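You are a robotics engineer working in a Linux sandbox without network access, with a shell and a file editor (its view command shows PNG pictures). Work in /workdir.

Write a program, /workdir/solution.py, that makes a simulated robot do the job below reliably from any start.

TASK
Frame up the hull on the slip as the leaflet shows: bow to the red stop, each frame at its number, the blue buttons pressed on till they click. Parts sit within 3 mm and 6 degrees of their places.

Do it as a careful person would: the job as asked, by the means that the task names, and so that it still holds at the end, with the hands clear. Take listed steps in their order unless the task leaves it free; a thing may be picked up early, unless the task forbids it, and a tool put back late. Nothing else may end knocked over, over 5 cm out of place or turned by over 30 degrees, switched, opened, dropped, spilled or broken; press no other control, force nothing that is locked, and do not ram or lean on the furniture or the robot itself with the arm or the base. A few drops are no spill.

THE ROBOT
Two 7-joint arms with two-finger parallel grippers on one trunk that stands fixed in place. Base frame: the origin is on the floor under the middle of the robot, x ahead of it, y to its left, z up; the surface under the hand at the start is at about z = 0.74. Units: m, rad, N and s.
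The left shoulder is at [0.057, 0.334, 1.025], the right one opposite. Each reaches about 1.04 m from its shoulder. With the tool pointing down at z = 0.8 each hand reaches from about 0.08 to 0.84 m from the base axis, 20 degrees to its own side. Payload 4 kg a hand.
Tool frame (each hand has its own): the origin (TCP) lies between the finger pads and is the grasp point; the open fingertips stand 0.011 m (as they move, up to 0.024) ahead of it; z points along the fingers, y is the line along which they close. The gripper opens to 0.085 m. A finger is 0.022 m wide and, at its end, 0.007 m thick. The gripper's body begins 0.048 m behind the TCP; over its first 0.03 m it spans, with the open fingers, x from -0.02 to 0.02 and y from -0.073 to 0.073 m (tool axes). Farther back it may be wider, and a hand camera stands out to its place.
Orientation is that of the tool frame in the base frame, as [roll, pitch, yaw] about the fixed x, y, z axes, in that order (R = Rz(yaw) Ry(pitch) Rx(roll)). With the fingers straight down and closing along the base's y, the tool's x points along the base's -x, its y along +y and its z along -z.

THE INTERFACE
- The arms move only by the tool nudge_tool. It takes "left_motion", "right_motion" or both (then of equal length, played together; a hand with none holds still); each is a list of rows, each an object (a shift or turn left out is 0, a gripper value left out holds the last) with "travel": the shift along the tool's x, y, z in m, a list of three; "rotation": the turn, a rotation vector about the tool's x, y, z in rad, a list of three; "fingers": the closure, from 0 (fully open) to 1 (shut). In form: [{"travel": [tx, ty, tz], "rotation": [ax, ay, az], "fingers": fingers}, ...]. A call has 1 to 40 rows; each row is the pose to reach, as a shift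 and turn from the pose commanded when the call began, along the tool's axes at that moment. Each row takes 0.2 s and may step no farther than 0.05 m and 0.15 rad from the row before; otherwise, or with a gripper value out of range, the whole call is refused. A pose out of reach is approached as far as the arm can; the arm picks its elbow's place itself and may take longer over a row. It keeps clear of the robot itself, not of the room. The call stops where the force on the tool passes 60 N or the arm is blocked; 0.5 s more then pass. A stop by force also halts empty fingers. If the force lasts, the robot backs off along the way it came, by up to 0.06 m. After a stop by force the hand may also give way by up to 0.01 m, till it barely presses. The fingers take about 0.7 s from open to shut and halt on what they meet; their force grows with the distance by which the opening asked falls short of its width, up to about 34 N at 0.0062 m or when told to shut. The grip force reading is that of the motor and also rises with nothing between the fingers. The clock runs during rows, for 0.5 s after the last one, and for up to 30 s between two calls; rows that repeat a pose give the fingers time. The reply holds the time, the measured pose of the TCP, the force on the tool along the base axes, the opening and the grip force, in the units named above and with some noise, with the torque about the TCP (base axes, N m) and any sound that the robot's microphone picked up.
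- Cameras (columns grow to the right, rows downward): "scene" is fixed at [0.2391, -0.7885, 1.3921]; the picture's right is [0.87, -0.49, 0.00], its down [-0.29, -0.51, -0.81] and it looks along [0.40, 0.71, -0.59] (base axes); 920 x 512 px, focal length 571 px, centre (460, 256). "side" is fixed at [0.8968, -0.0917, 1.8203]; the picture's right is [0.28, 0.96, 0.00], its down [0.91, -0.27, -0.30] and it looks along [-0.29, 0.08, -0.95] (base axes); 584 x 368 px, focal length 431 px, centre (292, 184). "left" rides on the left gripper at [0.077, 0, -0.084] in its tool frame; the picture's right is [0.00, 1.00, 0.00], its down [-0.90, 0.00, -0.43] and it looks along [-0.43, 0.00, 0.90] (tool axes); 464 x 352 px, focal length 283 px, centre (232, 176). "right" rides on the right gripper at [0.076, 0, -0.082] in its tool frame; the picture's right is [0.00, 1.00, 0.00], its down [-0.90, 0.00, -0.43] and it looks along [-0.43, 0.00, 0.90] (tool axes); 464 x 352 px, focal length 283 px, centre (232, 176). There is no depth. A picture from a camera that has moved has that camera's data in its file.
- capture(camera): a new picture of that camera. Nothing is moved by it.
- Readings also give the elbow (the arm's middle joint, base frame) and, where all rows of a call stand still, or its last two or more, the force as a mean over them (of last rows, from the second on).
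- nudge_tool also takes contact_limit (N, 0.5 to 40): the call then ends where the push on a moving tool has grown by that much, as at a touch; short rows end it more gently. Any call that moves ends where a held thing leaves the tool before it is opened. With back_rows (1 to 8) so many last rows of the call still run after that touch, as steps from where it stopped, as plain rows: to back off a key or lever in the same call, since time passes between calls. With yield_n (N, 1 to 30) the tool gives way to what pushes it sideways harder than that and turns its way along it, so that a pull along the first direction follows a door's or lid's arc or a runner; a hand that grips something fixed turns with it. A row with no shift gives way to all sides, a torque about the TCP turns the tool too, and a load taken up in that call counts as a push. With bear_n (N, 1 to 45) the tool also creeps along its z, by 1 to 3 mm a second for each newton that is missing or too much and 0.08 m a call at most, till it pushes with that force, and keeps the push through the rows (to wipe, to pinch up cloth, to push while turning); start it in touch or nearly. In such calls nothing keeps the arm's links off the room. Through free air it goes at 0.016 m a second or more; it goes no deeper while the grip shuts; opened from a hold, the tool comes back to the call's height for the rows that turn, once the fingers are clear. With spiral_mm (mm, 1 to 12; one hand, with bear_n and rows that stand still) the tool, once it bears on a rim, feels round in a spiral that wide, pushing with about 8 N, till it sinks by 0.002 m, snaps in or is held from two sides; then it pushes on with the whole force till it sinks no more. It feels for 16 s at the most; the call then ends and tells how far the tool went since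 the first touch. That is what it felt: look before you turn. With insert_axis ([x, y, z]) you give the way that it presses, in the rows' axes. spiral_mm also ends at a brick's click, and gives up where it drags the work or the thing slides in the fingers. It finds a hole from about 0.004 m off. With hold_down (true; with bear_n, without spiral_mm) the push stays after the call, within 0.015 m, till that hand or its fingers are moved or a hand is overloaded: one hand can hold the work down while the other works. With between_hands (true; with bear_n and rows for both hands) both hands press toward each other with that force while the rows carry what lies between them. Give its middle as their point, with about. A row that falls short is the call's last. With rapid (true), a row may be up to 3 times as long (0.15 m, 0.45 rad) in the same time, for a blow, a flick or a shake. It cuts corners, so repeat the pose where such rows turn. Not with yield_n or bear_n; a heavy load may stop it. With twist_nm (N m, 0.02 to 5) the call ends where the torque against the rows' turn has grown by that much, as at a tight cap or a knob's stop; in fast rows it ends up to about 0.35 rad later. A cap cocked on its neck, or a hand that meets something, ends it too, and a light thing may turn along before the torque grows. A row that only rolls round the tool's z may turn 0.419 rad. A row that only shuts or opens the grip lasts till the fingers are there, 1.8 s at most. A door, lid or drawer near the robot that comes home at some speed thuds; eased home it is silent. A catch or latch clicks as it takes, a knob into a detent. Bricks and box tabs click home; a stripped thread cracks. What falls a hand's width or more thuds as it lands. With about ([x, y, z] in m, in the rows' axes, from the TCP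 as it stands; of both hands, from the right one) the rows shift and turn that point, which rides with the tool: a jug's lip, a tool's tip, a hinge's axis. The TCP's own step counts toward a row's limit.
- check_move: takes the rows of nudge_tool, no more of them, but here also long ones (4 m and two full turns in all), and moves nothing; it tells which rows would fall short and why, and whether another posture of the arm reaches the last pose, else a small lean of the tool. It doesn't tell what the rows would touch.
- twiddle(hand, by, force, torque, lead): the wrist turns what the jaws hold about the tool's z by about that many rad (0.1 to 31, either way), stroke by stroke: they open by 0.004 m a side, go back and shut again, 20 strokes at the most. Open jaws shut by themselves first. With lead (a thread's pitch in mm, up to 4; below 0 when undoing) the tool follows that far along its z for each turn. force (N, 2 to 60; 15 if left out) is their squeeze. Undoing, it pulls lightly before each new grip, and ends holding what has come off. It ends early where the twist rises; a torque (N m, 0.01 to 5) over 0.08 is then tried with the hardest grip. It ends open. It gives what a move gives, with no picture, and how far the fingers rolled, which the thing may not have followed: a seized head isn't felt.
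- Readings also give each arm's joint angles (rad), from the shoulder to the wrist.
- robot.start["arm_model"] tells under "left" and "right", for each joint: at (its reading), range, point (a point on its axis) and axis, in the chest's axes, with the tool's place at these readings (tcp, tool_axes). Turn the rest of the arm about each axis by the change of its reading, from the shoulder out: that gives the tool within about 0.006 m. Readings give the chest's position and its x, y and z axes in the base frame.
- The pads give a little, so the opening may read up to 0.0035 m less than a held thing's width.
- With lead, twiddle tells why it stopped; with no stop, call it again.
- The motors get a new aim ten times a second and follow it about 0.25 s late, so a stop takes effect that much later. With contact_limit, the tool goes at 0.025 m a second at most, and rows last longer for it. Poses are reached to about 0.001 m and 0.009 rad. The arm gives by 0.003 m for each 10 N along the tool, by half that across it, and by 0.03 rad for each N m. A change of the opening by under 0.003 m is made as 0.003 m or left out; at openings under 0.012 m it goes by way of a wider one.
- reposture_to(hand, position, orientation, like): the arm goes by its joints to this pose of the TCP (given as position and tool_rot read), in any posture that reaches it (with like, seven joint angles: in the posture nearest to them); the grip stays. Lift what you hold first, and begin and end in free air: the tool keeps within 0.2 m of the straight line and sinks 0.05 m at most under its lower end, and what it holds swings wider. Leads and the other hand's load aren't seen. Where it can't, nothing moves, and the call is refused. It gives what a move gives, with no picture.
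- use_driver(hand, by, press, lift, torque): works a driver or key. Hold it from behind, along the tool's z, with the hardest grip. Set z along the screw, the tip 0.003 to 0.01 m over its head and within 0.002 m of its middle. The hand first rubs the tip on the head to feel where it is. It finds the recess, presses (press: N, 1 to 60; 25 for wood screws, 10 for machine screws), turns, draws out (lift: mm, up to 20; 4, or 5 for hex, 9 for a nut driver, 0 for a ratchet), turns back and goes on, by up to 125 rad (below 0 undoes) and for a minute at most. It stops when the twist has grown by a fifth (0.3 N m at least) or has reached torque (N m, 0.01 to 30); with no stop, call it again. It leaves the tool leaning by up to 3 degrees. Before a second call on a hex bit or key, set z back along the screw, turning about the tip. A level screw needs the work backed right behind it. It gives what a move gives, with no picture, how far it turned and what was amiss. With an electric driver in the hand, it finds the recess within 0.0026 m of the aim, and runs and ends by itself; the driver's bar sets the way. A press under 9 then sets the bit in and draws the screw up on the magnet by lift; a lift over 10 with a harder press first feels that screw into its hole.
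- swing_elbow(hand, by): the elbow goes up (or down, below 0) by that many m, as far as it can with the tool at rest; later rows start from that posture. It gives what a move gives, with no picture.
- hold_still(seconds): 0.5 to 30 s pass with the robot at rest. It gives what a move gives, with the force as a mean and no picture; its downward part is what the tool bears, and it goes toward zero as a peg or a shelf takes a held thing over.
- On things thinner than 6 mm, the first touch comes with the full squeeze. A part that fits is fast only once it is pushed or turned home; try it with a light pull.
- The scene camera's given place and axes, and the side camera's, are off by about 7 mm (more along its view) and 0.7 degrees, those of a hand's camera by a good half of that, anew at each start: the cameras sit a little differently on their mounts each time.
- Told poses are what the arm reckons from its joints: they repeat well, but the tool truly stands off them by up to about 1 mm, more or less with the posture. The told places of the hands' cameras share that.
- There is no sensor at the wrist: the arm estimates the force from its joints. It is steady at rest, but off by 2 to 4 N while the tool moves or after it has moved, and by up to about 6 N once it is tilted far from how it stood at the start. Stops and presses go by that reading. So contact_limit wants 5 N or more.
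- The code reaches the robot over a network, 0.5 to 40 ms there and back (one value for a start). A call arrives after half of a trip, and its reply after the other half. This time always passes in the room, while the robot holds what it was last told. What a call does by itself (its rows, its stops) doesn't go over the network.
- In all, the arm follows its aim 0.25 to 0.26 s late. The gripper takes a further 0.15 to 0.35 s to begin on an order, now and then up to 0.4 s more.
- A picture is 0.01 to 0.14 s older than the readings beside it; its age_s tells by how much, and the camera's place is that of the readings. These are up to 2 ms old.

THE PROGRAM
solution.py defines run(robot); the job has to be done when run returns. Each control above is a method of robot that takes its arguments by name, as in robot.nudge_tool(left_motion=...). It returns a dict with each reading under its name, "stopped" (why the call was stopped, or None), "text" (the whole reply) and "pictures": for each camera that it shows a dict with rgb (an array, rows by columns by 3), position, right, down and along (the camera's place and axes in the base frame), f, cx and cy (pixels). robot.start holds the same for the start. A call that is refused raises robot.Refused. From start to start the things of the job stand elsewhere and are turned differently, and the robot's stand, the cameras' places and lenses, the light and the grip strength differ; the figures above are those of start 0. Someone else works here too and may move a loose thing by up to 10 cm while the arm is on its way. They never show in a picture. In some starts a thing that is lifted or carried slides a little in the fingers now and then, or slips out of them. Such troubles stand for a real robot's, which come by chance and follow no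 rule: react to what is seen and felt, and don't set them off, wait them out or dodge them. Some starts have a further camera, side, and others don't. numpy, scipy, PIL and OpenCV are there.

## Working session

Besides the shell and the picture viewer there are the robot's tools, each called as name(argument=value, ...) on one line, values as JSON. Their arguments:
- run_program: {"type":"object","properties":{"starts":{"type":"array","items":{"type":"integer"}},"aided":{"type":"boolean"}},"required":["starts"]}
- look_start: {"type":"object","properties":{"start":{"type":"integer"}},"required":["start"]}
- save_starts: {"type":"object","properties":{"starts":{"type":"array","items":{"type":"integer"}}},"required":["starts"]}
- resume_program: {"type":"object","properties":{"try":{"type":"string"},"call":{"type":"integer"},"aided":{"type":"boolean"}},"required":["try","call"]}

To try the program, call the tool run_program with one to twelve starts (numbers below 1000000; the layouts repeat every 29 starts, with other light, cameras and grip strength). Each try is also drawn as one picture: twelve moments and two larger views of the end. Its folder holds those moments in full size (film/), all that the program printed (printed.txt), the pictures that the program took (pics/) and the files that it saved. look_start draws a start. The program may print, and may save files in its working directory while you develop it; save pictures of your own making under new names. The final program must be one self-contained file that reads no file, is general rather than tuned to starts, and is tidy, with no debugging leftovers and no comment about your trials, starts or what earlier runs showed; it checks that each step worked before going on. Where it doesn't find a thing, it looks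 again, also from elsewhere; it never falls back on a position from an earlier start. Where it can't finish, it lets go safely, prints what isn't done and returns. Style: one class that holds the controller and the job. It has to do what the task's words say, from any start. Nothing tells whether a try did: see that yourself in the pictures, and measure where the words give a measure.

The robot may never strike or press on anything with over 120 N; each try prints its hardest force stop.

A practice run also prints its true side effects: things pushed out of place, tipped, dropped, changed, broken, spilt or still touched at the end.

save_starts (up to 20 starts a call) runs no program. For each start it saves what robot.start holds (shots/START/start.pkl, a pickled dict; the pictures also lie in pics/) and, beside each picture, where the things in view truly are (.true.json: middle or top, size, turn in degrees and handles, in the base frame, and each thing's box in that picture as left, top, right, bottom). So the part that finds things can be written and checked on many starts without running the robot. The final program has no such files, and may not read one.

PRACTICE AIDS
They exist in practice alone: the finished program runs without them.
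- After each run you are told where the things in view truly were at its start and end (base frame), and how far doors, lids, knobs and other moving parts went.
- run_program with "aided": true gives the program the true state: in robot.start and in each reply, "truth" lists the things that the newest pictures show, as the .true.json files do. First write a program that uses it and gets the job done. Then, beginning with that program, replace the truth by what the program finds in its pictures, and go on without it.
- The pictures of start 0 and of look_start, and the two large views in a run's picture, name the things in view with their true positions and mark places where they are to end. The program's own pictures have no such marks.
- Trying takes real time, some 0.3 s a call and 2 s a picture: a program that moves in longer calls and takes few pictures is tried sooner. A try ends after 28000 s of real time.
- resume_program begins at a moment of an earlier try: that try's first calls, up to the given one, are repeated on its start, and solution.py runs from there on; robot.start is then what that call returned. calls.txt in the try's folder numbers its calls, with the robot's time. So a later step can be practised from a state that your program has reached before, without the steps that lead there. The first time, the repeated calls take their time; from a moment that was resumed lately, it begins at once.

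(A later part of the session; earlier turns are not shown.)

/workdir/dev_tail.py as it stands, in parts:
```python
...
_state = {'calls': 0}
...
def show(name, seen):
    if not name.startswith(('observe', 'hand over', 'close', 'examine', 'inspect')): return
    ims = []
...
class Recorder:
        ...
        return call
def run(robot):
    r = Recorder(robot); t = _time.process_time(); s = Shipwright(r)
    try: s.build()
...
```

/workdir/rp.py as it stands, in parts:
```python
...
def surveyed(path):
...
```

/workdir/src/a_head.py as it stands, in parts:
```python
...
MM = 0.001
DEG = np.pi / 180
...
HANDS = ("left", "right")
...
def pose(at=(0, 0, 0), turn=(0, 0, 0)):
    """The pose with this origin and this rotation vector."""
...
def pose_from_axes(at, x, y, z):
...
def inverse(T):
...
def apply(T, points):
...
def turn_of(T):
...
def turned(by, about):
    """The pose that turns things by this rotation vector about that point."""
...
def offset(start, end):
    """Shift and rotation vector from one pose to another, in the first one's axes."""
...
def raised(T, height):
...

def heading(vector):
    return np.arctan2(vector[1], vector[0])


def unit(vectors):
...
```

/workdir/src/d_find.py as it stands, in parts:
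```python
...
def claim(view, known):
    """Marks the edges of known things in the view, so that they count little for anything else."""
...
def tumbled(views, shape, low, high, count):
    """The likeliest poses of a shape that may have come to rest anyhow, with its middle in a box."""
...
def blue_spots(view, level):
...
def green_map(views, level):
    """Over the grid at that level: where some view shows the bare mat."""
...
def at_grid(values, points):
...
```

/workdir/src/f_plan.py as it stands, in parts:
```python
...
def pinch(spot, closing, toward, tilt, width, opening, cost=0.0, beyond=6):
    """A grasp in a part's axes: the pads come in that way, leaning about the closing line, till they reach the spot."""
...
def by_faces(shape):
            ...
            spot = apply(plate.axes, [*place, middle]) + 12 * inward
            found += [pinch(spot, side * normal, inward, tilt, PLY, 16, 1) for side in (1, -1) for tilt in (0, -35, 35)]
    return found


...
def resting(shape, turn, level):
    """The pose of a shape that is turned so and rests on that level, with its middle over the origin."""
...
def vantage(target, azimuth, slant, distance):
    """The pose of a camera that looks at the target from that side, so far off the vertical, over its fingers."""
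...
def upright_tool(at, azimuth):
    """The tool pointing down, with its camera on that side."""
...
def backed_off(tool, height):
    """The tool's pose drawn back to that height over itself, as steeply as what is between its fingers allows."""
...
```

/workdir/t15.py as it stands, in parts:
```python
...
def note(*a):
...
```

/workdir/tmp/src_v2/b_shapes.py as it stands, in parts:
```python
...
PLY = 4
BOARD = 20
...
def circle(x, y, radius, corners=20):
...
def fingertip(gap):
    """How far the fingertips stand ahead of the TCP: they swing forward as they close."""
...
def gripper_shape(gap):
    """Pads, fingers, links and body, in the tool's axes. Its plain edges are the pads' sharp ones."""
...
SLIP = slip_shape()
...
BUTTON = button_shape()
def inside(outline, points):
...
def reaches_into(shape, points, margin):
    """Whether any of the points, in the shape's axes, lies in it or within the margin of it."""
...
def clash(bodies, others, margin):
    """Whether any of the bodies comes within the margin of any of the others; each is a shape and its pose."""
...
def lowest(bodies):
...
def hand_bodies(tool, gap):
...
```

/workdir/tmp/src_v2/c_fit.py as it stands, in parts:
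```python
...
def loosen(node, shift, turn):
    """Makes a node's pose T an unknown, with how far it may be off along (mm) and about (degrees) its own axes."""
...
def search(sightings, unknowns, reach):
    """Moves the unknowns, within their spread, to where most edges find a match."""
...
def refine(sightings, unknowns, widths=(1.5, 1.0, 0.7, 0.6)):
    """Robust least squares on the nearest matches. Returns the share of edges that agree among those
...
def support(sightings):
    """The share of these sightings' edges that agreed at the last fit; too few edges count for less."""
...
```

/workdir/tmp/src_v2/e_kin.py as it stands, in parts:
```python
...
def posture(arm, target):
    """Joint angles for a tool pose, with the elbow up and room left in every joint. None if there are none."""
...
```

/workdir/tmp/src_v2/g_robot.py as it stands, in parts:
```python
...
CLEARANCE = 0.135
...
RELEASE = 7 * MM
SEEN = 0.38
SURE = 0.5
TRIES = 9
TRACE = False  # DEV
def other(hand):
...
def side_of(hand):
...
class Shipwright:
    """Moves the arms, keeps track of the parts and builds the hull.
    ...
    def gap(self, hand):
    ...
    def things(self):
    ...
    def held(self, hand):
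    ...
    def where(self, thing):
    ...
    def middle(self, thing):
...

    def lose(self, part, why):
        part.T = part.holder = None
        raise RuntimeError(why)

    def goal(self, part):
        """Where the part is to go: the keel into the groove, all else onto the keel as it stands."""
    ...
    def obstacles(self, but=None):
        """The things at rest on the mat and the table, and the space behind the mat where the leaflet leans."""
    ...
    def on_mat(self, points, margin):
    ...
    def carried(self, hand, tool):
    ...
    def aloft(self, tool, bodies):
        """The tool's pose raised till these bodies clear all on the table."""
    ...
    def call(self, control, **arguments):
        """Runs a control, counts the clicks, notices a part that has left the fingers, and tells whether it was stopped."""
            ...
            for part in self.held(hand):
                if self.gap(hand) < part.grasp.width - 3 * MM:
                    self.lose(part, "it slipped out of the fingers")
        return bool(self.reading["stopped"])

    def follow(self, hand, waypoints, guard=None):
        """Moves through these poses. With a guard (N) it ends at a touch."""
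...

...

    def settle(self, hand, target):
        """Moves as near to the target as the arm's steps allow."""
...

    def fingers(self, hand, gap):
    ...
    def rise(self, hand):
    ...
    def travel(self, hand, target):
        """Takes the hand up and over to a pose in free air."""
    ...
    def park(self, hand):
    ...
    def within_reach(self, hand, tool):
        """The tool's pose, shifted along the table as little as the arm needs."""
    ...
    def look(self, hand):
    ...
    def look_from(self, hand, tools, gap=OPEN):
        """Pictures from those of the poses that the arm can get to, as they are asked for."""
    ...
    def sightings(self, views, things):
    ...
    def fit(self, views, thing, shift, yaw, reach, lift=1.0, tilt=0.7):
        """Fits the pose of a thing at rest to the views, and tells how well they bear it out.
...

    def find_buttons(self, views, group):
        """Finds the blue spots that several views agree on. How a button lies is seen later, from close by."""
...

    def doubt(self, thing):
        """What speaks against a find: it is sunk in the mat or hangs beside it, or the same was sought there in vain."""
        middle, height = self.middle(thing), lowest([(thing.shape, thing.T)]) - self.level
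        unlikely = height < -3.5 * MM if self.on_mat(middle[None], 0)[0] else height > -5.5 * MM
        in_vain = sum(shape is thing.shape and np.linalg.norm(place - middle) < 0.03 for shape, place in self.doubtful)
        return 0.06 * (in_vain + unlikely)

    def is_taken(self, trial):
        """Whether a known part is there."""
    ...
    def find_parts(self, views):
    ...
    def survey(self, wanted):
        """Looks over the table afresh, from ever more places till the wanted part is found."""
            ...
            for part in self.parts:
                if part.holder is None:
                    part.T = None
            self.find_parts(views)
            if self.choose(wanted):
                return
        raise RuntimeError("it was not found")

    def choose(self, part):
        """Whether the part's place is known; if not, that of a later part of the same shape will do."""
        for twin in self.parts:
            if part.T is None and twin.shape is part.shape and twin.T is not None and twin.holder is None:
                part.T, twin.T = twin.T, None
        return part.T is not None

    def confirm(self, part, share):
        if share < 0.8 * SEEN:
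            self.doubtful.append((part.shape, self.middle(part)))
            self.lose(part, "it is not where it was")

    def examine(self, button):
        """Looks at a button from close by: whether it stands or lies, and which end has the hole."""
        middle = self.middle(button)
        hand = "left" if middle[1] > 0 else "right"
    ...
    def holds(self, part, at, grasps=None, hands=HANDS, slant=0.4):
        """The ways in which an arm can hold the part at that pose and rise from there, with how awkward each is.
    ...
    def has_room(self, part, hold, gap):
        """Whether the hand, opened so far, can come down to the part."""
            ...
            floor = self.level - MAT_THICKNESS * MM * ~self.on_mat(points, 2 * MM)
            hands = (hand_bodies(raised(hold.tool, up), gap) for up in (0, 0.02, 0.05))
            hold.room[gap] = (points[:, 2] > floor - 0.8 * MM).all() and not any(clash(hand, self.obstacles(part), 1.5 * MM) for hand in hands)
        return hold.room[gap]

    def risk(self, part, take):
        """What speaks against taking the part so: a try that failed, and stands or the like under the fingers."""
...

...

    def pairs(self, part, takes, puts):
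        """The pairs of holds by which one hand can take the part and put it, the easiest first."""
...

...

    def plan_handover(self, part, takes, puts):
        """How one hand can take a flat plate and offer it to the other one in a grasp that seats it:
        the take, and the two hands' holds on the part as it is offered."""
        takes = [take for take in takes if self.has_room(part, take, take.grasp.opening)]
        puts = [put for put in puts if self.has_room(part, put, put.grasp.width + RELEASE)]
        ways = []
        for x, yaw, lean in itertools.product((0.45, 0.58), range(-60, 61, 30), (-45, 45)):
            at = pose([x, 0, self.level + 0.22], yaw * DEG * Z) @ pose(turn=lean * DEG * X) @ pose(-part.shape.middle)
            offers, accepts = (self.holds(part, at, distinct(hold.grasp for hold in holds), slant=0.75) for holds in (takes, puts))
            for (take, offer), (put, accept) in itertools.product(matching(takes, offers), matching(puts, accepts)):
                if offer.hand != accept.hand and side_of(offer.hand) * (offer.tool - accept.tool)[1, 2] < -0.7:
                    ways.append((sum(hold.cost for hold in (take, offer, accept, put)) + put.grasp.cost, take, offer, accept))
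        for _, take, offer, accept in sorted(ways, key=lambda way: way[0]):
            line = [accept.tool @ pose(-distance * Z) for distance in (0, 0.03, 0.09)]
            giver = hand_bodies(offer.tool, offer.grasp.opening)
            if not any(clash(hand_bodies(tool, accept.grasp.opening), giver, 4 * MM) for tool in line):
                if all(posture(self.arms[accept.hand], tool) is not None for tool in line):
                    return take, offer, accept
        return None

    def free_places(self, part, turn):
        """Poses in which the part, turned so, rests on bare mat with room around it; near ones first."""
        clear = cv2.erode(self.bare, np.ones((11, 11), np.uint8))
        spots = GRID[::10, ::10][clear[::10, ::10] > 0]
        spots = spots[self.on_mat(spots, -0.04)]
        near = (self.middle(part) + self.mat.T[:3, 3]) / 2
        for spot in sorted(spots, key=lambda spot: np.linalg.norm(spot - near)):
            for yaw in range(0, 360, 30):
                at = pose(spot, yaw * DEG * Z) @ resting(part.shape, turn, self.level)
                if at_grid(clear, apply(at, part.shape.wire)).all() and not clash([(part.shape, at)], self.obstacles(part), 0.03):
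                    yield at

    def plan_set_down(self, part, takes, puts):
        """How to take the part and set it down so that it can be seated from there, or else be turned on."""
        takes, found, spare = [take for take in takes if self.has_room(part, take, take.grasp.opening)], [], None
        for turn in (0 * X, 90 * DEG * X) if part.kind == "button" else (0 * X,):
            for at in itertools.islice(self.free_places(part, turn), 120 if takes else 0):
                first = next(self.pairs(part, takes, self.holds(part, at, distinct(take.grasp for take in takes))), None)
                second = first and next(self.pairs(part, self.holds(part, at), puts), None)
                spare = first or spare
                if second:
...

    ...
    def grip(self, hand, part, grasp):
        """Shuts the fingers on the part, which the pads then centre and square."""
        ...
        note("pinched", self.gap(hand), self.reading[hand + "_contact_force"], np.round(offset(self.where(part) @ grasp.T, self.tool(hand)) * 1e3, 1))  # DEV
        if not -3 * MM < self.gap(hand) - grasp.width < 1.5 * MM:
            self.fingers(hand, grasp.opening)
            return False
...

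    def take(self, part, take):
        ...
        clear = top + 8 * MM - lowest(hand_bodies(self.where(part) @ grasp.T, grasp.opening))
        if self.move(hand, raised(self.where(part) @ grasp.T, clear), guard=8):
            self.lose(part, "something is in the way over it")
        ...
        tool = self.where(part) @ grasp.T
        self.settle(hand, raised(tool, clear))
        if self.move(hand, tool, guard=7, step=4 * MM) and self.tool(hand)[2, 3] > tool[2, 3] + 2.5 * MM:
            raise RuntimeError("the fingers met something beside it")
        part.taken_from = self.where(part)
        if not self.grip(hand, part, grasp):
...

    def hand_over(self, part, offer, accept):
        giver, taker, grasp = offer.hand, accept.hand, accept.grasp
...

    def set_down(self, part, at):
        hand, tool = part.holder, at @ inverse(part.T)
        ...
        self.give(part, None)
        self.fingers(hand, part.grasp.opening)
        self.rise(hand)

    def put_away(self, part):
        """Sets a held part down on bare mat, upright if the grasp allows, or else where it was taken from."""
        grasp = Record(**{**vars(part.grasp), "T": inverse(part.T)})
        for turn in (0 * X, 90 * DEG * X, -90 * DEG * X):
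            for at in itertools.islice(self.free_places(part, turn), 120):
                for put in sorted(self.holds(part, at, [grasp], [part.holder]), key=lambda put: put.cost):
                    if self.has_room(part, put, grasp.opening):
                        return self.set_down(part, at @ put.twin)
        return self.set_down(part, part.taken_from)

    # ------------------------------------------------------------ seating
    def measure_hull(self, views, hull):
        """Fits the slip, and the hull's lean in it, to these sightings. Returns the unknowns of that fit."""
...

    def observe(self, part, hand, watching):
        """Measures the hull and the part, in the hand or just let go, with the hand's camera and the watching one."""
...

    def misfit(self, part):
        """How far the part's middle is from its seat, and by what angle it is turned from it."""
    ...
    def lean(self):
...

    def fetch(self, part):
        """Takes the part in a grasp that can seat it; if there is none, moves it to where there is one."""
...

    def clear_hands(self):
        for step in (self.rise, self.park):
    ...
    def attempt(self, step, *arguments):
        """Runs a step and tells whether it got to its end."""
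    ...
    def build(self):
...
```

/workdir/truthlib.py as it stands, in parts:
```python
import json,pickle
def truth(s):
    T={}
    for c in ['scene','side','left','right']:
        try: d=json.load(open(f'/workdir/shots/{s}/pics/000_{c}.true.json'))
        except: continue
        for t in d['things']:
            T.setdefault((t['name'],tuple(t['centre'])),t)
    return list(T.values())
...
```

```bash
cd /workdir && python - <<'EOF'
def sub(path, old, new):
    s=open(path).read(); assert s.count(old)==1,(path,old[:70],s.count(old)); open(path,'w').write(s.replace(old,new))
def between(path, a, b, new):
    s=open(path).read(); i=s.index(a); j=s.index(b,i); open(path,'w').write(s[:i]+new+s[j:])
F='src/f_plan.py'; G='src/g_robot.py'
sub(F,'''            found += [pinch(spot, side * normal, inward, tilt, PLY, 16, 1) for side in (1, -1) for tilt in (0, -35, 35)]
    return found
''','''            found += [pinch(spot, side * normal, inward, tilt, PLY, 16, 1) for side in (1, -1) for tilt in (0, -35, 35)]
    return [grasp for grasp in found if not clash(hand_bodies(grasp.T, grasp.opening)[:1], [(shape, np.eye(4))], MM)]
''')
sub(G,'TRIES = 9','RISKY = 1.5\nTRIES = 14')
sub(G,'''    def lose(self, part, why):
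        part.T = part.holder = None
        raise RuntimeError(why)
''','''    def forget(self, part):
        if part.T is not None:
            part.near = self.middle(part)
        part.T = part.holder = None

    def lose(self, part, why):
        self.forget(part)
        raise RuntimeError(why)
''')
sub(G,'''                if self.gap(hand) < part.grasp.width - 3 * MM:
                    self.lose(part, "it slipped out of the fingers")
''','''                if self.gap(hand) < 0.7 * part.grasp.width - 1.8 * MM:
                    self.forget(part)
                    self.fingers(hand, self.gap(hand) + 0.012)
                    raise RuntimeError("it slipped out of the fingers")
''')
between(G,'    def follow(self','    def settle(','''    def follow(self, hand, waypoints, **options):
        steps = [offset(self.tool(hand), waypoint) for waypoint in (*waypoints, waypoints[-1])]
        rows = [{"travel": list(step[:3]), "rotation": list(step[3:])} for step in steps]
        return self.call("nudge_tool", **{hand + "_motion": rows}, **options)

    def move(self, hand, target, guard=None, step=0.04):
        """Moves straight to the target. With a guard (N) it ends at a touch."""
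        start = self.tool(hand)
        way = between(start, target, max(step, np.linalg.norm((target - start)[:3, 3]) / 38))
        return self.follow(hand, way, **({"contact_limit": guard} if guard else {}))

''')
between(G,'    def find_buttons(self','    def doubt(self','''    def find_buttons(self, views, group, heights=(4,)):
        """Finds the blue spots that several views agree on. How a button lies is seen later, from close by."""
        found = []
        for height in heights:
            spots = np.vstack([blue_spots(view, self.level + height * MM) for view in views])
            spots = spots[self.on_mat(spots, 0.15)]
            for near in np.linalg.norm(spots[:, None] - spots, axis=2) < 0.011:
                trial = Record(shape=BUTTON, T=pose(spots[near].mean(0) - BUTTON.middle), holder=None)
                in_slip = reaches_into(SLIP, apply(inverse(self.slip.T), self.middle(trial)[None]), 0.015 * (height < BOARD))
                scatter = np.linalg.norm(spots[near].std(0)) / 0.005
                found.append((near.sum() * (1 - 0.8 * in_slip) - scatter - 30 * self.doubt(trial), trial))
        for votes, trial in sorted(found, key=lambda one: -one[0]):
            waiting = [part for part in group if part.T is None]
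            if waiting and not self.is_taken(trial) and (votes > 0.8 or len(heights) == 1):
                waiting[0].T = trial.T
                note("  found", waiting[0].name, f"{votes:.1f}", self.middle(trial))  # DEV

    def find_tumbled(self, views, part, spot):
        """Finds a plate near that spot, however it lies."""
        for view in views:
            claim(view, self.sightings([view], self.things()))
        low, high = spot + (-0.13, -0.13, -0.03), spot + (0.13, 0.13, 0.11)
        found = []
        for T in tumbled(views, part.shape, low, high, 24):
            trial, slack = Record(shape=part.shape, T=T, holder=None), 3 * MM / part.shape.radius / DEG
            self.fit(views, trial, 3, slack, 12, 3, 5)
            found.append((self.fit(views, trial, 1, 1, 5, 1, 2) - self.doubt(trial), trial))
        note("tumbled", np.round([one[0] for one in found], 2))  # DEV
        for share, trial in sorted(found, key=lambda one: -one[0]):
            if share > SEEN and part.T is None and not self.is_taken(trial):
                part.T = trial.T
                self.fit(views, part, 0.01, 0.01, 3, 0.01, 0.01); show("seek " + part.name, self.seen)  # DEV
                note("  found", part.name, f"{share:.2f}", self.middle(trial), np.round(trial.T[2, :3], 2))  # DEV

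''')
sub(G,'''        unlikely = height < -3.5 * MM if self.on_mat(middle[None], 0)[0] else height > -5.5 * MM
''','''        if self.on_mat(apply(thing.T, thing.shape.corners), 0).all():
            unlikely = height < -3.5 * MM
        else:
            unlikely = height > -5.5 * MM and not self.on_mat(middle[None], 0)[0]
''')
sub(G,'''                if part.holder is None:
                    part.T = None
            self.find_parts(views)
            if self.choose(wanted):
                return
        raise RuntimeError("it was not found")
''','''                if part.holder is None:
                    self.forget(part)
            self.find_parts(views)
            if self.choose(wanted):
                return
        raise RuntimeError("it was not found")

    def seek(self, part):
        """Looks from all sides for a part that has fallen, or has been moved, near where it was last."""
        spot, views = np.r_[part.near[:2], self.level + 0.02], []
        cameras = [vantage(spot, azimuth, 32, 0.32) for azimuth in (120, 60, 0, -60, -120, 180)]
        for hand in sorted(HANDS, key=lambda hand: -side_of(hand) * spot[1]):
            if len(views) < 4:
                tools = [self.within_reach(hand, camera @ inverse(self.mounts[hand].T)) for camera in cameras]
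                views += self.look_from(hand, tools[::side_of(hand)])
        snapshot(self, part, views, spot)  # DEV
        if views and part.kind == "button":
            self.find_buttons(views, [part], range(-4, 120, 8))
        elif views:
            self.bare |= green_map(views, self.level)
            self.find_tumbled(views, part, spot)
''')
sub(G,'''                part.T, twin.T = twin.T, None
''','''                part.T, twin.T, twin.near = twin.T, None, part.near
''')
sub(G,'''            hands = (hand_bodies(raised(hold.tool, up), gap) for up in (0, 0.02, 0.05))
''','''            hands = (hand_bodies(backed_off(hold.tool, up), gap) for up in (0, 0.02, 0.05))
''')
between(G,'    def risk(self','    def pairs(self','''    def clutter(self, points):
        """How many of the points are as low as the parts' stands, and not over bare mat."""
        points = points[(points[:, 2] < self.level + 0.014) & self.on_mat(points, -5 * MM)]
        return np.count_nonzero(at_grid(self.bare, points) == 0)

    def takes(self, part, at, rescues):
        """The holds that have room to take the part there. Clutter under the fingers and a failed try are risks."""
        found = self.holds(part, at, rescues + part.grasps, slant=0.75)
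        found = [take for take in found if self.has_room(part, take, take.grasp.opening)]
        for take in found:
            again = sum(np.abs(take.tool - tool).max() < 0.02 for tool in part.tried)
            beside = sum(np.linalg.norm((take.tool - tool)[:3, 3]) < 0.012 for tool in part.tried)
            clutter = self.clutter(apply(take.tool, gripper_shape(take.grasp.opening).wire)) / 15
            take.risk = min(clutter, 3) + 2 * again + 0.6 * beside
            take.cost += take.grasp.cost + take.risk
        return found

''')
between(G,'    def plan_handover(self','    def free_places(self','''    def plan_handover(self, part, takes, puts):
        """How one hand can take a plate and offer it to the other one in a grasp that seats it: the take,
        the offering hand's pose, the part's twin that the other hand holds, and that hand's put."""
        puts = [put for put in puts if self.has_room(part, put, put.grasp.width + RELEASE)]
        ways, refused = [], set()
        for take, put, twin in itertools.product(takes, puts, part.shape.twins):
            cosine = take.grasp.T[:3, 2] @ (twin @ put.grasp.T)[:3, 2]
            if take.hand != put.hand and -0.7 < cosine < 0.4:
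                ways.append((take.cost + put.cost + put.grasp.cost + abs(cosine), take, put, twin))
        for _, take, put, twin in sorted(ways, key=lambda way: way[0]):
            giver, taker, key = take.grasp.T, twin @ put.grasp.T, (id(take.grasp), id(put.grasp), id(twin), take.hand)
            if key in refused:
                continue
            refused.add(key)
            line = [taker @ pose(-distance * Z) for distance in (0, 0.03, 0.09)]
            if any(clash(hand_bodies(tool, put.grasp.opening), hand_bodies(giver, take.grasp.opening), 4 * MM) for tool in line):
                continue
            up, left = -unit(giver[:3, 2] + taker[:3, 2]), side_of(take.hand) * unit(taker[:3, 2] - giver[:3, 2])
            meeting, offers = pose_from_axes((giver + taker)[:3, 3] / 2, np.cross(left, up), left, up), []
            for x, yaw in itertools.product((0.45, 0.58), range(-60, 61, 30)):
                at = pose([x, 0, self.level + 0.22], yaw * DEG * Z) @ inverse(meeting)
                joints = [posture(self.arms[take.hand], at @ giver), *(posture(self.arms[put.hand], at @ tool) for tool in line)]
                if all(one is not None for one in joints):
                    offers.append((sum(map(strain, joints)) + abs(yaw) / 60, at @ giver))
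            if offers:
                return take, min(offers, key=lambda one: one[0])[1], twin, put
        return None

    def plan_drag(self, part):
        """The shortest slide of a lying plate to where it can be taken: the hand, its pose on the plate, the shift."""
        at, plate = self.where(part), part.shape.solids[0]
        if part.kind == "button" or abs((at @ plate.axes)[2, 2]) < 0.8:
            return None
        grasps = [twin @ grasp.T for twin in part.shape.twins for grasp in part.rescues + part.grasps]
        openings = [grasp.opening for grasp in part.rescues + part.grasps] * len(part.shape.twins)
        ways, wire = list(np.c_[circle(0, 0, 1, 24), np.zeros(24)]), apply(at, part.shape.wire)
        flat = resting(part.shape, turn_of(levelled(at @ plate.axes) @ inverse(plate.axes)), self.level)
        flat = pose(self.middle(part) * (1, 1, 0)) @ flat
        hands = [hand_bodies(flat @ T, gap) for T, gap in zip(grasps, openings) if (flat @ T)[2, 2] < -0.99]
        start = self.clutter(wire)
        for distance in np.arange(0.01, 0.16, 0.01):
            ways = [way for way in ways if self.clutter(wire + distance * way) <= start + 0.05 * len(wire)
                    and not clash([(part.shape, pose(distance * way + 2 * MM * Z) @ at)], self.obstacles(part), 0)]
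            for way, hand in itertools.product(ways, hands):
                moved = [(shape, pose(distance * way) @ T) for shape, T in hand]
                if self.clutter(apply(moved[0][1], moved[0][0].wire)) < 4 and not clash(moved, self.obstacles(part), 6 * MM):
                    stroke = self.plan_stroke(part, 1.5 * distance * way)
                    if stroke:
                        return stroke
        return None

    def plan_stroke(self, part, shift):
        """A hand, and the pose in which its shut fingers bear on the rear of a lying plate and can go on by that shift."""
        plate, way = part.shape.solids[0], unit(shift)
        face = self.where(part) @ plate.axes
        top = face @ pose((plate.high if face[2, 2] > 0 else plate.low) * Z)
        top[:2, 3] = self.middle(part)[:2]
        for back_by, yaw, hand in itertools.product((0.03, 0.015, 0), (90, -90, 0, 180), HANDS):
            spot = top[:3, 3] - back_by * way
            spot[2] -= (spot - top[:3, 3]) @ top[:3, 2] / top[2, 2]
            around = apply(inverse(face), spot + np.c_[circle(0, 0, 6 * MM, 8), np.zeros(8)])[:, :2]
            tool = upright_tool(spot + fingertip(0) * Z, heading(way) / DEG + yaw)
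            tools = [raised(tool, 0.05), *between(tool, pose(shift) @ tool, 0.01)]
            if inside(plate.outline, around).all() and not any(clash(hand_bodies(one, 0), self.obstacles(part), 3 * MM) for one in tools):
                if all(posture(self.arms[hand], one) is not None for one in (raised(tool, CLEARANCE), tool, tools[-1])):
                    return hand, tool, shift
        return None

''')
sub(G,'''        takes, found, spare = [take for take in takes if self.has_room(part, take, take.grasp.opening)], [], None
''','''        takes, found, spare = [take for take in takes if any(take.grasp is grasp for grasp in part.grasps)], [], None
''')
between(G,'        if not -3 * MM < self.gap(hand) - grasp.width','            self.fingers(hand, grasp.opening)','''        if not 0.9 * grasp.width - 2.6 * MM < self.gap(hand) < 1.15 * grasp.width + 1 * MM:
''')
sub(G,'''        if self.move(hand, raised(self.where(part) @ grasp.T, clear), guard=8):''','''        if self.move(hand, backed_off(self.where(part) @ grasp.T, clear), guard=8):''')
sub(G,'''        self.settle(hand, raised(tool, clear))
''','''        self.settle(hand, backed_off(tool, clear))
''')
sub(G,'''            raise RuntimeError("the fingers met something beside it")
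''','''            self.move(hand, backed_off(self.tool(hand), clear), step=0.015)
            raise RuntimeError("the fingers met something beside it")
''')
between(G,'    def hand_over(self','    def set_down(self','''    def hand_over(self, part, offer, twin, put):
        giver, taker, grasp = part.holder, put.hand, put.grasp
        self.travel(giver, offer)
        view = self.look(giver)
        self.find_in_hand(part, [view], [], [], 6)
        part.T = part.T @ twin
        self.fingers(taker, grasp.opening)
        self.travel(taker, self.where(part) @ grasp.T @ pose(-0.09 * Z))
        try:
            self.move(taker, self.where(part) @ grasp.T @ pose(-0.035 * Z), guard=8)
            self.find_in_hand(part, [self.look(giver), self.look(taker)], [], [], 1)
            self.settle(taker, self.where(part) @ grasp.T @ pose(-0.035 * Z))
            own = part.grasp
            if self.move(taker, self.where(part) @ grasp.T, guard=6, step=4 * MM) or not self.grip(taker, part, grasp):
                raise RuntimeError("the other hand did not get it")
            self.fingers(giver, own.opening)
        finally:
            for hand in HANDS:
                if part.holder != hand:
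                    self.move(hand, self.tool(hand) @ pose(-0.09 * Z), step=0.015)
        self.park(giver)

    def drag(self, part, hand, tool, shift):
        """Slides a lying plate along under the shut fingers. It lags behind them, so it has to be sought afterwards."""
        note("drag", part.name, hand, shift, self.middle(part))  # DEV
        self.park(other(hand))
        self.travel(hand, self.aloft(tool, hand_bodies(tool, 0)))
        self.fingers(hand, 0)
        if not self.move(hand, raised(tool, 0.012), guard=8):
            self.move(hand, raised(tool, -0.012), guard=5, step=2 * MM)
            self.follow(hand, between(self.tool(hand), pose(shift) @ self.tool(hand), 6.5 * MM), bear_n=4)
        self.forget(part)
        part.near = part.near + 0.6 * shift
        self.rise(hand)

    def lay_down(self, part):
        """Lets a held plate go, as flat as the grasp allows, on the widest piece of bare mat."""
        hand, normal = part.holder, (part.T @ part.shape.solids[0].axes)[:3, 2]
        free = self.bare * self.on_mat(GRID.reshape(-1, 3) + self.level * Z, 0).reshape(self.bare.shape)
        for shape, T in self.obstacles():
            cells = np.rint((apply(T, shape.corners) - GRID[0, 0])[:, 1::-1] / GRID_STEP).astype(np.int32)
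            cv2.fillConvexPoly(free, cv2.convexHull(np.ascontiguousarray(cells)), 0)
        room = cv2.distanceTransform(free, cv2.DIST_L2, 3)[::5, ::5].ravel()
        leans = sorted((pose(turn=roll * DEG * X) for roll in range(-40, 41, 10)), key=lambda lean: -abs(lean[2, :3] @ normal))
        ways = []
        for spot, azimuth in itertools.product(GRID[::5, ::5].reshape(-1, 3)[np.argsort(-room)[:30]], range(0, 360, 30)):
            tool = upright_tool(0 * X, azimuth) @ leans[0]
            tool = pose(spot - apply(tool @ part.T, part.shape.middle) * (1, 1, 0)) @ tool
            tool = raised(tool, self.level + MM - lowest(self.carried(hand, tool)))
            wire = apply(tool @ part.T, part.shape.wire)
            cells = np.c_[wire[:, :2], np.zeros(len(wire))]
            ways.append((-at_grid(cv2.distanceTransform(free, cv2.DIST_L2, 3), cells).clip(0, 8).mean(), tool))
        for _, tool in sorted(ways, key=lambda way: way[0]):
            bodies = self.carried(hand, tool)
            if not clash(bodies, self.obstacles(), 0.01):
                if all(posture(self.arms[hand], one) is not None for one in (tool, self.aloft(tool, bodies))):
                    self.set_down(part, tool @ part.T)
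                    return self.forget(part)
        raise RuntimeError("there is no room to lay it down")

''')
sub(G,'''        self.fingers(hand, part.grasp.opening)
        self.rise(hand)

    def put_away(self, part):
        """Sets a held part down on bare mat, upright if the grasp allows, or else where it was taken from."""
        grasp = Record(**{**vars(part.grasp), "T": inverse(part.T)})
        for turn in (0 * X, 90 * DEG * X, -90 * DEG * X):
''','''        self.fingers(hand, part.grasp.opening)
        self.move(hand, backed_off(self.tool(hand), 0.03), step=0.01)
        self.rise(hand)

    def put_away(self, part):
        """Sets a held part down on bare mat, upright if the grasp allows, or else on its side."""
        grasp = Record(**{**vars(part.grasp), "T": inverse(part.T)})
        for turn in (0 * X, 90 * DEG * X, np.pi * X) if part.kind == "button" else (0 * X,):
''')
sub(G,'''        return self.set_down(part, part.taken_from)
''','''        return self.set_down(part, part.taken_from) if part.kind == "button" else self.lay_down(part)
''')
between(G,'    def observe(self','    def misfit(self','''    def find_in_hand(self, part, views, hull, unknowns, roll=0.5):
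        """Fits a part that may have slid between the pads, or turned out of their plane by that roll (degrees),
        together with the sightings of the hull and their unknowns. Tells how well the best view bears it out."""
        seen, believed = self.sightings(views, [part]), part.T
        closing, fits = np.abs(part.T[1, :3]) * (part.holder in HANDS), []
        for scale, reach in ((1, 14), (3, 30)):
            part.T = believed
            search(seen, [loosen(part, scale * (3 - 2.8 * closing), scale * (roll + 3 * closing))], reach)
            refine(hull + seen, [part, *unknowns])
            share = max(support([one]) for one in seen)
            fits.append((share - 0.04 * (scale - 1), share, part.T))
            if share > SEEN:
                break
        _, share, part.T = max(fits, key=lambda one: one[0])
        show("observe " + part.name, hull + seen)  # DEV
        note("in hand", part.name, *(f"{support([one]):.2f}" for one in seen), np.round(offset(believed, part.T) * 1e3, 1), len(fits))  # DEV
        return share

    def observe(self, part, hand, watching):
        """Measures the hull and the part, in the hand or just let go, with the hand's camera and the watching one."""
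        views = [self.look(hand)] + ([self.look(other(hand))] if watching else [])
        before = self.slip.T  # DEV
        hull = self.sightings(views, [thing for thing in self.hull() if thing is not part])
        share = self.find_in_hand(part, views, hull, self.measure_hull(views, hull))
        note("observe", f"hull {support(hull):.2f} slip", np.round(offset(before, self.slip.T)[[0, 1, 2, 5]] * 1e3, 1), "keel", np.round(offset(self.keel.seat, self.keel.T)[[0, 1, 3]] * 1e3, 1) if part is not self.keel else "")  # DEV
        return share

''')
between(G,'    def fetch(self','    def clear_hands(self','''    def locate(self, part):
        if part.T is None and part.near is not None:
            self.seek(part)
        if not self.choose(part):
            self.survey(part)
        if part.kind == "button":
            self.examine(part)

    def fetch(self, part):
        """Takes the part in a grasp that can seat it; if there is none, moves it to where there is one."""
        self.locate(part)
        takes, puts = self.takes(part, self.where(part), []), self.holds(part, self.goal(part))
        direct = next(self.pairs(part, takes, puts), None)
        if direct:
            return self.take(part, direct[0])
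        takes = self.takes(part, self.where(part), part.rescues)
        note("takes", len(takes), np.round(sorted(take.risk for take in takes)[:5], 1))  # DEV
        stroke = None if any(take.risk < RISKY for take in takes) else self.plan_drag(part)
        if stroke:
            return self.drag(part, *stroke)
        if not takes:
            self.lose(part, "no hand can get at it")
        takes = [take for take in takes if take.risk < RISKY + min(one.risk for one in takes)]
        handover = None if part.kind == "button" else self.plan_handover(part, takes, puts)
        if handover:
            self.take(part, handover[0])
            return self.hand_over(part, *handover[1:])
        detour = self.plan_set_down(part, takes, puts)
        if detour:
            self.take(part, detour[0])
            return self.set_down(part, detour[1].at @ detour[1].twin)
        self.take(part, min(takes, key=lambda take: take.cost))

''')
sub('src/a_head.py','''def heading(vector):''','''def levelled(T):
    """The pose turned by as little as makes its z upright, or point straight down."""
    axis = np.cross(T[:3, 2], Z) * np.sign(T[2, 2])
    return turned(unit(axis) * np.arcsin(np.linalg.norm(axis)), T[:3, 3]) @ T


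def heading(vector):''')
EOF
cat >> dev_tail.py <<'EOF'
def snapshot(s, part, views, spot):
    state = dict(parts=[(p.T, p.holder, p.seated, p.near, p.tried) for p in s.parts], slip=s.slip.T, mat=s.mat.T, bare=s.bare, mounts={h: m.T for h, m in s.mounts.items()},
                 part=s.parts.index(part), spot=spot, call=_state['calls'], views=len(views))
    _pickle.dump(state, open(f"snap_{_state['calls']:04d}.pkl", 'wb'))
EOF
sed -i "s/('observe', 'hand over', 'close', 'examine', 'inspect')/('observe', 'seek', 'close', 'examine', 'inspect')/" dev_tail.py
echo 'def snapshot(*a): pass' >> rp.py
./build.sh; cat t15.py | head -30
```

```text
2088 solution.py
exec(open('rp.py').read())
import re
L=[]
def note(*a):
    if a[0]=='  found': L.append(a)
    if a[0]=='slip': L.append(('slip','slip',np.r_[np.sort(a[1])[::-1][:6],a[2]]))
for r in sys.argv[1:]:
    L.clear(); t=time.time(); s,views=surveyed('runs/'+r); s.find_parts(views)
    tr=truth(int(re.search(r'start(\d+)',r).group(1))%29); out=[]
    for p in s.parts:
        if p.T is None: out.append('MISSING '+p.name); continue
        m=s.middle(p); k=min(tr,key=lambda t:np.linalg.norm(np.array(t['centre'])-m))
        if np.linalg.norm(np.array(k['centre'])-m)>0.008 or not (p.kind in k['name'] or 'deck' in k['name']): out.append(f"OFF {p.name} {m}")
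        if p.kind=='frame' and k['name']=='hull frame' and round(max(k['size'][:2])*1000)!=FRAME_WIDTHS[int(p.name[-1])-1]: out.append('WRONG '+p.name)
    print(r,f'{time.time()-t:.0f}s',L[0][2],*(f"{k}:{min([float(a[2]) for a in L if k in a[1]],default=0):.2f}" for k in ('keel','deck','frame','stringer')),out,flush=True)
    pickle.dump((s.slip.T,s.mat.T,s.bare,[p.T for p in s.parts],[m.T for m in s.mounts.values()]),open('tmp/state_%s.pkl'%r,'wb'))
```

```bash
cd /workdir && python - <<'EOF'
def sub(path, old, new):
    s=open(path).read(); assert s.count(old)==1,(path,old[:70],s.count(old)); open(path,'w').write(s.replace(old,new))
G='src/g_robot.py'
sub(G,"room = cv2.distanceTransform(free, cv2.DIST_L2, 3)[::5, ::5].ravel()","room = cv2.distanceTransform(free, cv2.DIST_L2, 3)")
sub(G,"[np.argsort(-room)[:30]]","[np.argsort(-room[::5, ::5].ravel())[:30]]")
sub(G,'''            wire = apply(tool @ part.T, part.shape.wire)
            cells = np.c_[wire[:, :2], np.zeros(len(wire))]
            ways.append((-at_grid(cv2.distanceTransform(free, cv2.DIST_L2, 3), cells).clip(0, 8).mean(), tool))
''','''            ways.append((-at_grid(room, apply(tool @ part.T, part.shape.wire)).clip(0, 8).mean(), tool))
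''')
EOF
cat > snap.py <<'EOF'
exec(open('/workdir/rp.py').read())
class R:
    class Refused(Exception): pass
def views_at(s,log,idx):
    out=[]
    for j in idx:
        r=dict(log[j][2]); r['pictures']={c:{**p,'rgb':cv2.imdecode(p['rgb'],1)} for c,p in r['pictures'].items()}
        s.reading=[l[2] for l in log[:j] if 'left_position' in l[2]][-1]
        s.robot.capture=lambda camera,r=r: r
        out.append(s.look(log[j][1]['camera']))
    return out
def load(run,call):
    log=pickle.load(open(f'runs/{run}/rec.pkl','rb')); st=pickle.load(open(f'runs/{run}/snap_{call:04d}.pkl','rb'))
    r=R(); r.start=log[0][2]; s=Shipwright(r)
    for p,(T,h,se,near,tried) in zip(s.parts,st['parts']): p.T,p.holder,p.seated,p.near,p.tried=T,h,se,near,tried
    s.slip.T,s.mat.T,s.bare=st['slip'],st['mat'],st['bare']
    for h,T in st['mounts'].items(): s.mounts[h].T=T; s.mounts[h].expected=T
    idx=[j for j in range(call+1) if log[j][0]=='capture'][-st['views']:]
    return s,s.parts[st['part']],views_at(s,log,idx),st['spot'],log
EOF
cat > t17.py <<'EOF'
exec(open('snap.py').read())
VERB=False
s,views=surveyed('runs/017_start180'); s.find_parts(views); log=s.robot.log; s.robot=R()
for p in s.parts[:4]: p.T,p.holder,p.seated=p.seat,('slip' if p is s.keel else 'keel'),True
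part=s.parts[4]; part.T=None
vs=views_at(s,log,[216,219,222]); VERB=True
t=time.time(); s.find_tumbled(vs,part,np.array([0.48,0.22,s.level+0.02])); print(time.time()-t)
t=time.time(); tk=s.takes(part,s.where(part),part.rescues); print(len(tk),[round(k.risk,1) for k in tk],time.time()-t)
t=time.time(); print(s.plan_drag(part),time.time()-t)
part.T=pose((-0.095,0,0))@part.T
t=time.time(); tk=s.takes(part,s.where(part),part.rescues); print(len(tk),[round(k.risk,1) for k in tk],time.time()-t)
t=time.time(); h=s.plan_handover(part,tk,s.holds(part,s.goal(part))); print(h and (h[0].hand,h[0].tool,h[1]),time.time()-t)
EOF
OMP_NUM_THREADS=1 python t17.py
```

```text
[44] tumbled [ 0.75  0.75  0.75  0.74  0.75  0.03 -0.08  0.25 -0.24  0.75 -0.42 -0.29 -0.08 -0.53  0.22  0.29 -0.41  0.   -0.12  0.75 -0.04 -0.5   0.17 -0.14]
[44]   found frame 4 0.75 [0.516 0.186 0.751] [0.01 1.   0.01]
9.468677282333374
0 [] 0.5984203815460205
('left', array([[ 0.   ,  1.   ,  0.   ,  0.546],
       [ 1.   , -0.   , -0.   ,  0.186],
       [ 0.   ,  0.   , -1.   ,  0.777],
       [ 0.   ,  0.   ,  0.   ,  1.   ]]), array([-0.135,  0.   ,  0.   ])) 0.06768608093261719
14 [np.float64(0.0), np.float64(0.0), np.float64(0.0), np.float64(0.0), np.float64(0.0), np.float64(0.0), np.float64(0.0), np.float64(0.0), np.float64(0.0), np.float64(0.0), np.float64(0.0), np.float64(0.0), np.float64(0.0), np.float64(0.0)] 0.7468032836914062
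('left', array([[ 0.998,  0.064,  0.015,  0.405],
       [ 0.064, -0.998, -0.009,  0.186],
       [ 0.014,  0.01 , -1.   ,  0.769],
       [ 0.   ,  0.   ,  0.   ,  1.   ]]), array([[ 1.   ,  0.   ,  0.   ,  0.433],
       [ 0.   , -0.707, -0.707,  0.017],
       [ 0.   ,  0.707, -0.707,  0.964],
       [ 0.   ,  0.   ,  0.   ,  1.   ]])) 0.3131539821624756
```

```bash
cd /workdir && python - <<'EOF'
s=open('dev_tail.py').read()
s=s.replace("def run(robot):\n    r = Recorder(robot); t = _time.process_time(); s = Shipwright(r)",'''DROPS = 0
class Clumsy(Shipwright):
    def __init__(self, robot):
        super().__init__(robot); self.random = np.random.default_rng(int(np.asarray(robot.start['pictures']['left']['rgb']).sum())); self.dropped = set()
    def seat(self, part):
        if part.name in self.dropped or self.random.random() > DROPS * (1 if part.kind == 'frame' else 1.5):
            self.dropped.add(part.name); return super().seat(part)
        self.dropped.add(part.name); hand, u, f = part.holder, self.random.random(), self.random.random()
        tool = self.tool(hand); up = self.aloft(tool, self.carried(hand, tool))
        if u < 0.3: way = between(tool, raised(tool, f * (up - tool)[2, 3] + 0.05), 0.025); way += [way[-1]] * 2
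        elif u < 0.8:
            self.rise(hand); shift = (apply(self.goal(part), part.shape.middle) - self.middle(part)) * (1, 1, 0)
            way = between(self.tool(hand), pose(shift * f + 0.03 * unit(shift)) @ self.tool(hand), 0.025); way = [self.tool(hand)] * 2 + way
        else:
            grasp = Record(**{**vars(part.grasp), "T": inverse(part.T)}); puts = sorted(self.holds(part, self.goal(part), [grasp], [hand]), key=lambda put: put.cost)
            if not puts: return super().seat(part)
            self.travel(hand, self.aloft(puts[0].tool, self.carried(hand, puts[0].tool)))
            self.move(hand, pose((*self.random.normal(size=2) * 0.002, 0)) @ raised(puts[0].tool, part.depth + HOVER + 0.04 * f), guard=8); way = [self.tool(hand)] * 3
        steps = [offset(self.tool(hand), w) for w in way]
        rows = [{"travel": list(s[:3]), "rotation": list(s[3:])} for s in steps]; rows[max(len(rows) - 4, 0)]['fingers'] = float(1 - min(self.gap(hand) + 0.015, OPEN) / OPEN)
        self.reading = self.robot.nudge_tool(**{hand + '_motion': rows}); note('DROP', part.name, f'{u:.2f} {f:.2f}', self.middle(part), self.reading.get('heard'))
        self.lose(part, 'dropped on purpose')
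    def persist(self, step, *arguments, until=lambda: True):
        ok = super().persist(step, *arguments, until=until)
        if not ok and arguments:
            note('GAVE UP', arguments[0].name)
            for part in self.held("left") + self.held("right"): self.attempt(self.put_away, part)
        return ok or bool(arguments) and arguments[0] is not self.keel
def run(robot):
    global TRIES
    if DROPS: TRIES = 7
    r = Recorder(robot); t = _time.process_time(); s = (Clumsy if DROPS else Shipwright)(r)''')
open('dev_tail.py','w').write(s)
EOF
cat > build.sh <<'EOF'
#!/bin/bash
# build.sh [final | drop probability]
cd /workdir
if [ "$1" = final ]; then cat src/[a-y]_*.py | grep -v '# DEV' > solution.py; else cat src/[a-y]_*.py dev_tail.py | sed "s/^DROPS = 0/DROPS = ${1:-0}/" > solution.py; fi
python -c "import ast;ast.parse(open('solution.py').read())" && wc -l solution.py
EOF
./build.sh 0.45; python -m pyflakes solution.py 2>&1 | head
```

```text
2116 solution.py
python3.13: No module named pyflakes
```

run_program(starts=[203,192])

```text
start 203: the program ran to its end; ended at 2964 s after 1321 calls; force stops 0; side effects: none; picture: runs/019_start203/film.png
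truly, at the start (base frame, m): building slip middle [0.658, 0.063, 0.763], turned -91.0 degrees; keel middle [0.529, 0.012, 0.785], turned -90.0 degrees; hull frame middle [0.503, 0.364, 0.773], turned -90.0 degrees; hull frame middle [0.627, 0.321, 0.773], turned -90.0 degrees; hull frame middle [0.503, 0.278, 0.773], turned -90.0 degrees; hull frame middle [0.627, 0.407, 0.773], turned -90.0 degrees; hull frame middle [0.627, 0.278, 0.773], turned -90.0 degrees; hull frame middle [0.503, 0.321, 0.773], turned -90.0 degrees; hull frame middle [0.627, 0.364, 0.773], turned -90.0 degrees; hull frame middle [0.503, 0.407, 0.773], turned -90.0 degrees; stringer middle [0.453, 0.02, 0.756], turned -90.0 degrees; stringer middle [0.579, 0.018, 0.756], turned 93.0 degrees; aft deck middle [0.523, -0.303, 0.765], turned -90.0 degrees; fore deck middle [0.73, -0.335, 0.759], turned 19.0 degrees; deck button middle [0.407, -0.325, 0.748], turned 89.0 degrees; deck button middle [0.435, -0.393, 0.755], turned 98.0 degrees
truly, at the end (base frame, m): building slip middle [0.643, 0.064, 0.763], turned -90.0 degrees; keel middle [0.643, 0.056, 0.805], turned -90.0 degrees; hull frame middle [0.611, 0.253, 0.774], turned -90.0 degrees; hull frame middle [0.643, 0.178, 0.805], turned -90.0 degrees; hull frame middle [0.643, 0.14, 0.805], turned -90.0 degrees; hull frame middle [0.765, 0.239, 0.744], turned 99.0 degrees; hull frame middle [0.643, 0.065, 0.805], turned -90.0 degrees; hull frame middle [0.643, 0.027, 0.805], turned -90.0 degrees; hull frame middle [0.643, -0.011, 0.805], turned -90.0 degrees; hull frame middle [0.643, -0.049, 0.805], turned -90.0 degrees; stringer middle [0.619, 0.084, 0.822], turned -90.0 degrees; stringer middle [0.564, 0.018, 0.75], turned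 89.0 degrees; aft deck middle [0.643, 0.145, 0.839], turned -90.0 degrees; fore deck middle [0.642, -0.024, 0.839], turned -90.0 degrees; deck button middle [0.643, -0.069, 0.842], turned 39.0 degrees; deck button middle [0.643, 0.197, 0.842], turned 125.0 degrees
 left ['frame 1', 'frame 4', 'port stringer']
                                                                                                                                                                                                                                                                                                                                                                                                                                                                                                                                                                                                                                                                                                                                                                                                                                                                                                                                                                                                                                                                                                                                                                                                                                                                                                                                                                                                                                                                                                                                                                                                                                                                                                                                                                                                                                                                                                                                                                                                                                                                                                                                                                        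                                                                                                                                                                                                                                                                                                                                                                          END

start 192: the program ran to its end; ended at 4324 s after 1972 calls; force stops 0; side effects: none; picture: runs/019_start192/film.png
truly, at the start (base frame, m): building slip middle [0.576, -0.057, 0.763], turned -90.0 degrees; keel middle [0.429, -0.088, 0.785], turned -90.0 degrees; hull frame middle [0.403, 0.264, 0.773], turned -90.0 degrees; hull frame middle [0.527, 0.221, 0.773], turned -90.0 degrees; hull frame middle [0.403, 0.178, 0.773], turned -90.0 degrees; hull frame middle [0.527, 0.307, 0.773], turned -90.0 degrees; hull frame middle [0.527, 0.178, 0.773], turned -90.0 degrees; hull frame middle [0.403, 0.221, 0.773], turned -90.0 degrees; hull frame middle [0.527, 0.264, 0.773], turned -90.0 degrees; hull frame middle [0.403, 0.307, 0.773], turned -90.0 degrees; stringer middle [0.338, -0.112, 0.756], turned 89.0 degrees; stringer middle [0.389, -0.08, 0.756], turned -90.0 degrees; aft deck middle [0.423, -0.403, 0.765], turned -90.0 degrees; fore deck middle [0.604, -0.43, 0.761], turned -50.0 degrees; deck button middle [0.297, -0.451, 0.748], turned 85.0 degrees; deck button middle [0.3, -0.476, 0.748], turned -94.0 degrees
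truly, at the end (base frame, m): building slip middle [0.576, -0.057, 0.763], turned -90.0 degrees; keel middle [0.576, -0.065, 0.805], turned -90.0 degrees; hull frame middle [0.453, 0.207, 0.75], turned 143.0 degrees; hull frame middle [0.576, 0.057, 0.805], turned -91.0 degrees; hull frame middle [0.576, 0.019, 0.805], turned -90.0 degrees; hull frame middle [0.576, -0.019, 0.805], turned -87.0 degrees; hull frame middle [0.576, -0.057, 0.805], turned -93.0 degrees; hull frame middle [0.576, -0.095, 0.805], turned -90.0 degrees; hull frame middle [0.576, -0.133, 0.805], turned -90.0 degrees; hull frame middle [0.576, -0.169, 0.827], turned 90.0 degrees; stringer middle [0.412, -0.095, 0.75], turned 90.0 degrees; stringer middle [0.551, -0.035, 0.821], turned -90.0 degrees; aft deck middle [0.575, 0.024, 0.84], turned -90.0 degrees; fore deck middle [0.463, -0.384, 0.763], turned -5.0 degrees; deck button middle [0.576, 0.076, 0.842], turned 18.0 degrees; deck button middle [0.53, -0.263, 0.756], turned 148.0 degrees
 'port stringer', 'fore deck', 'fore button']
                                                                                                                                                                                                                                                                                                                                                                                                                                                                                                                                                                                                                                                                                                                                                                                                                                                                                                                                                                                                                                                                                                                                                                                                                                                                                                                                                                     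                                                                                                                                                                                                                                                                                                                                                                                                                                                                                                                                                                                                                                                                                                                                                                                                                                                                                                                                                                                                                                                                                                                                                                             END
```

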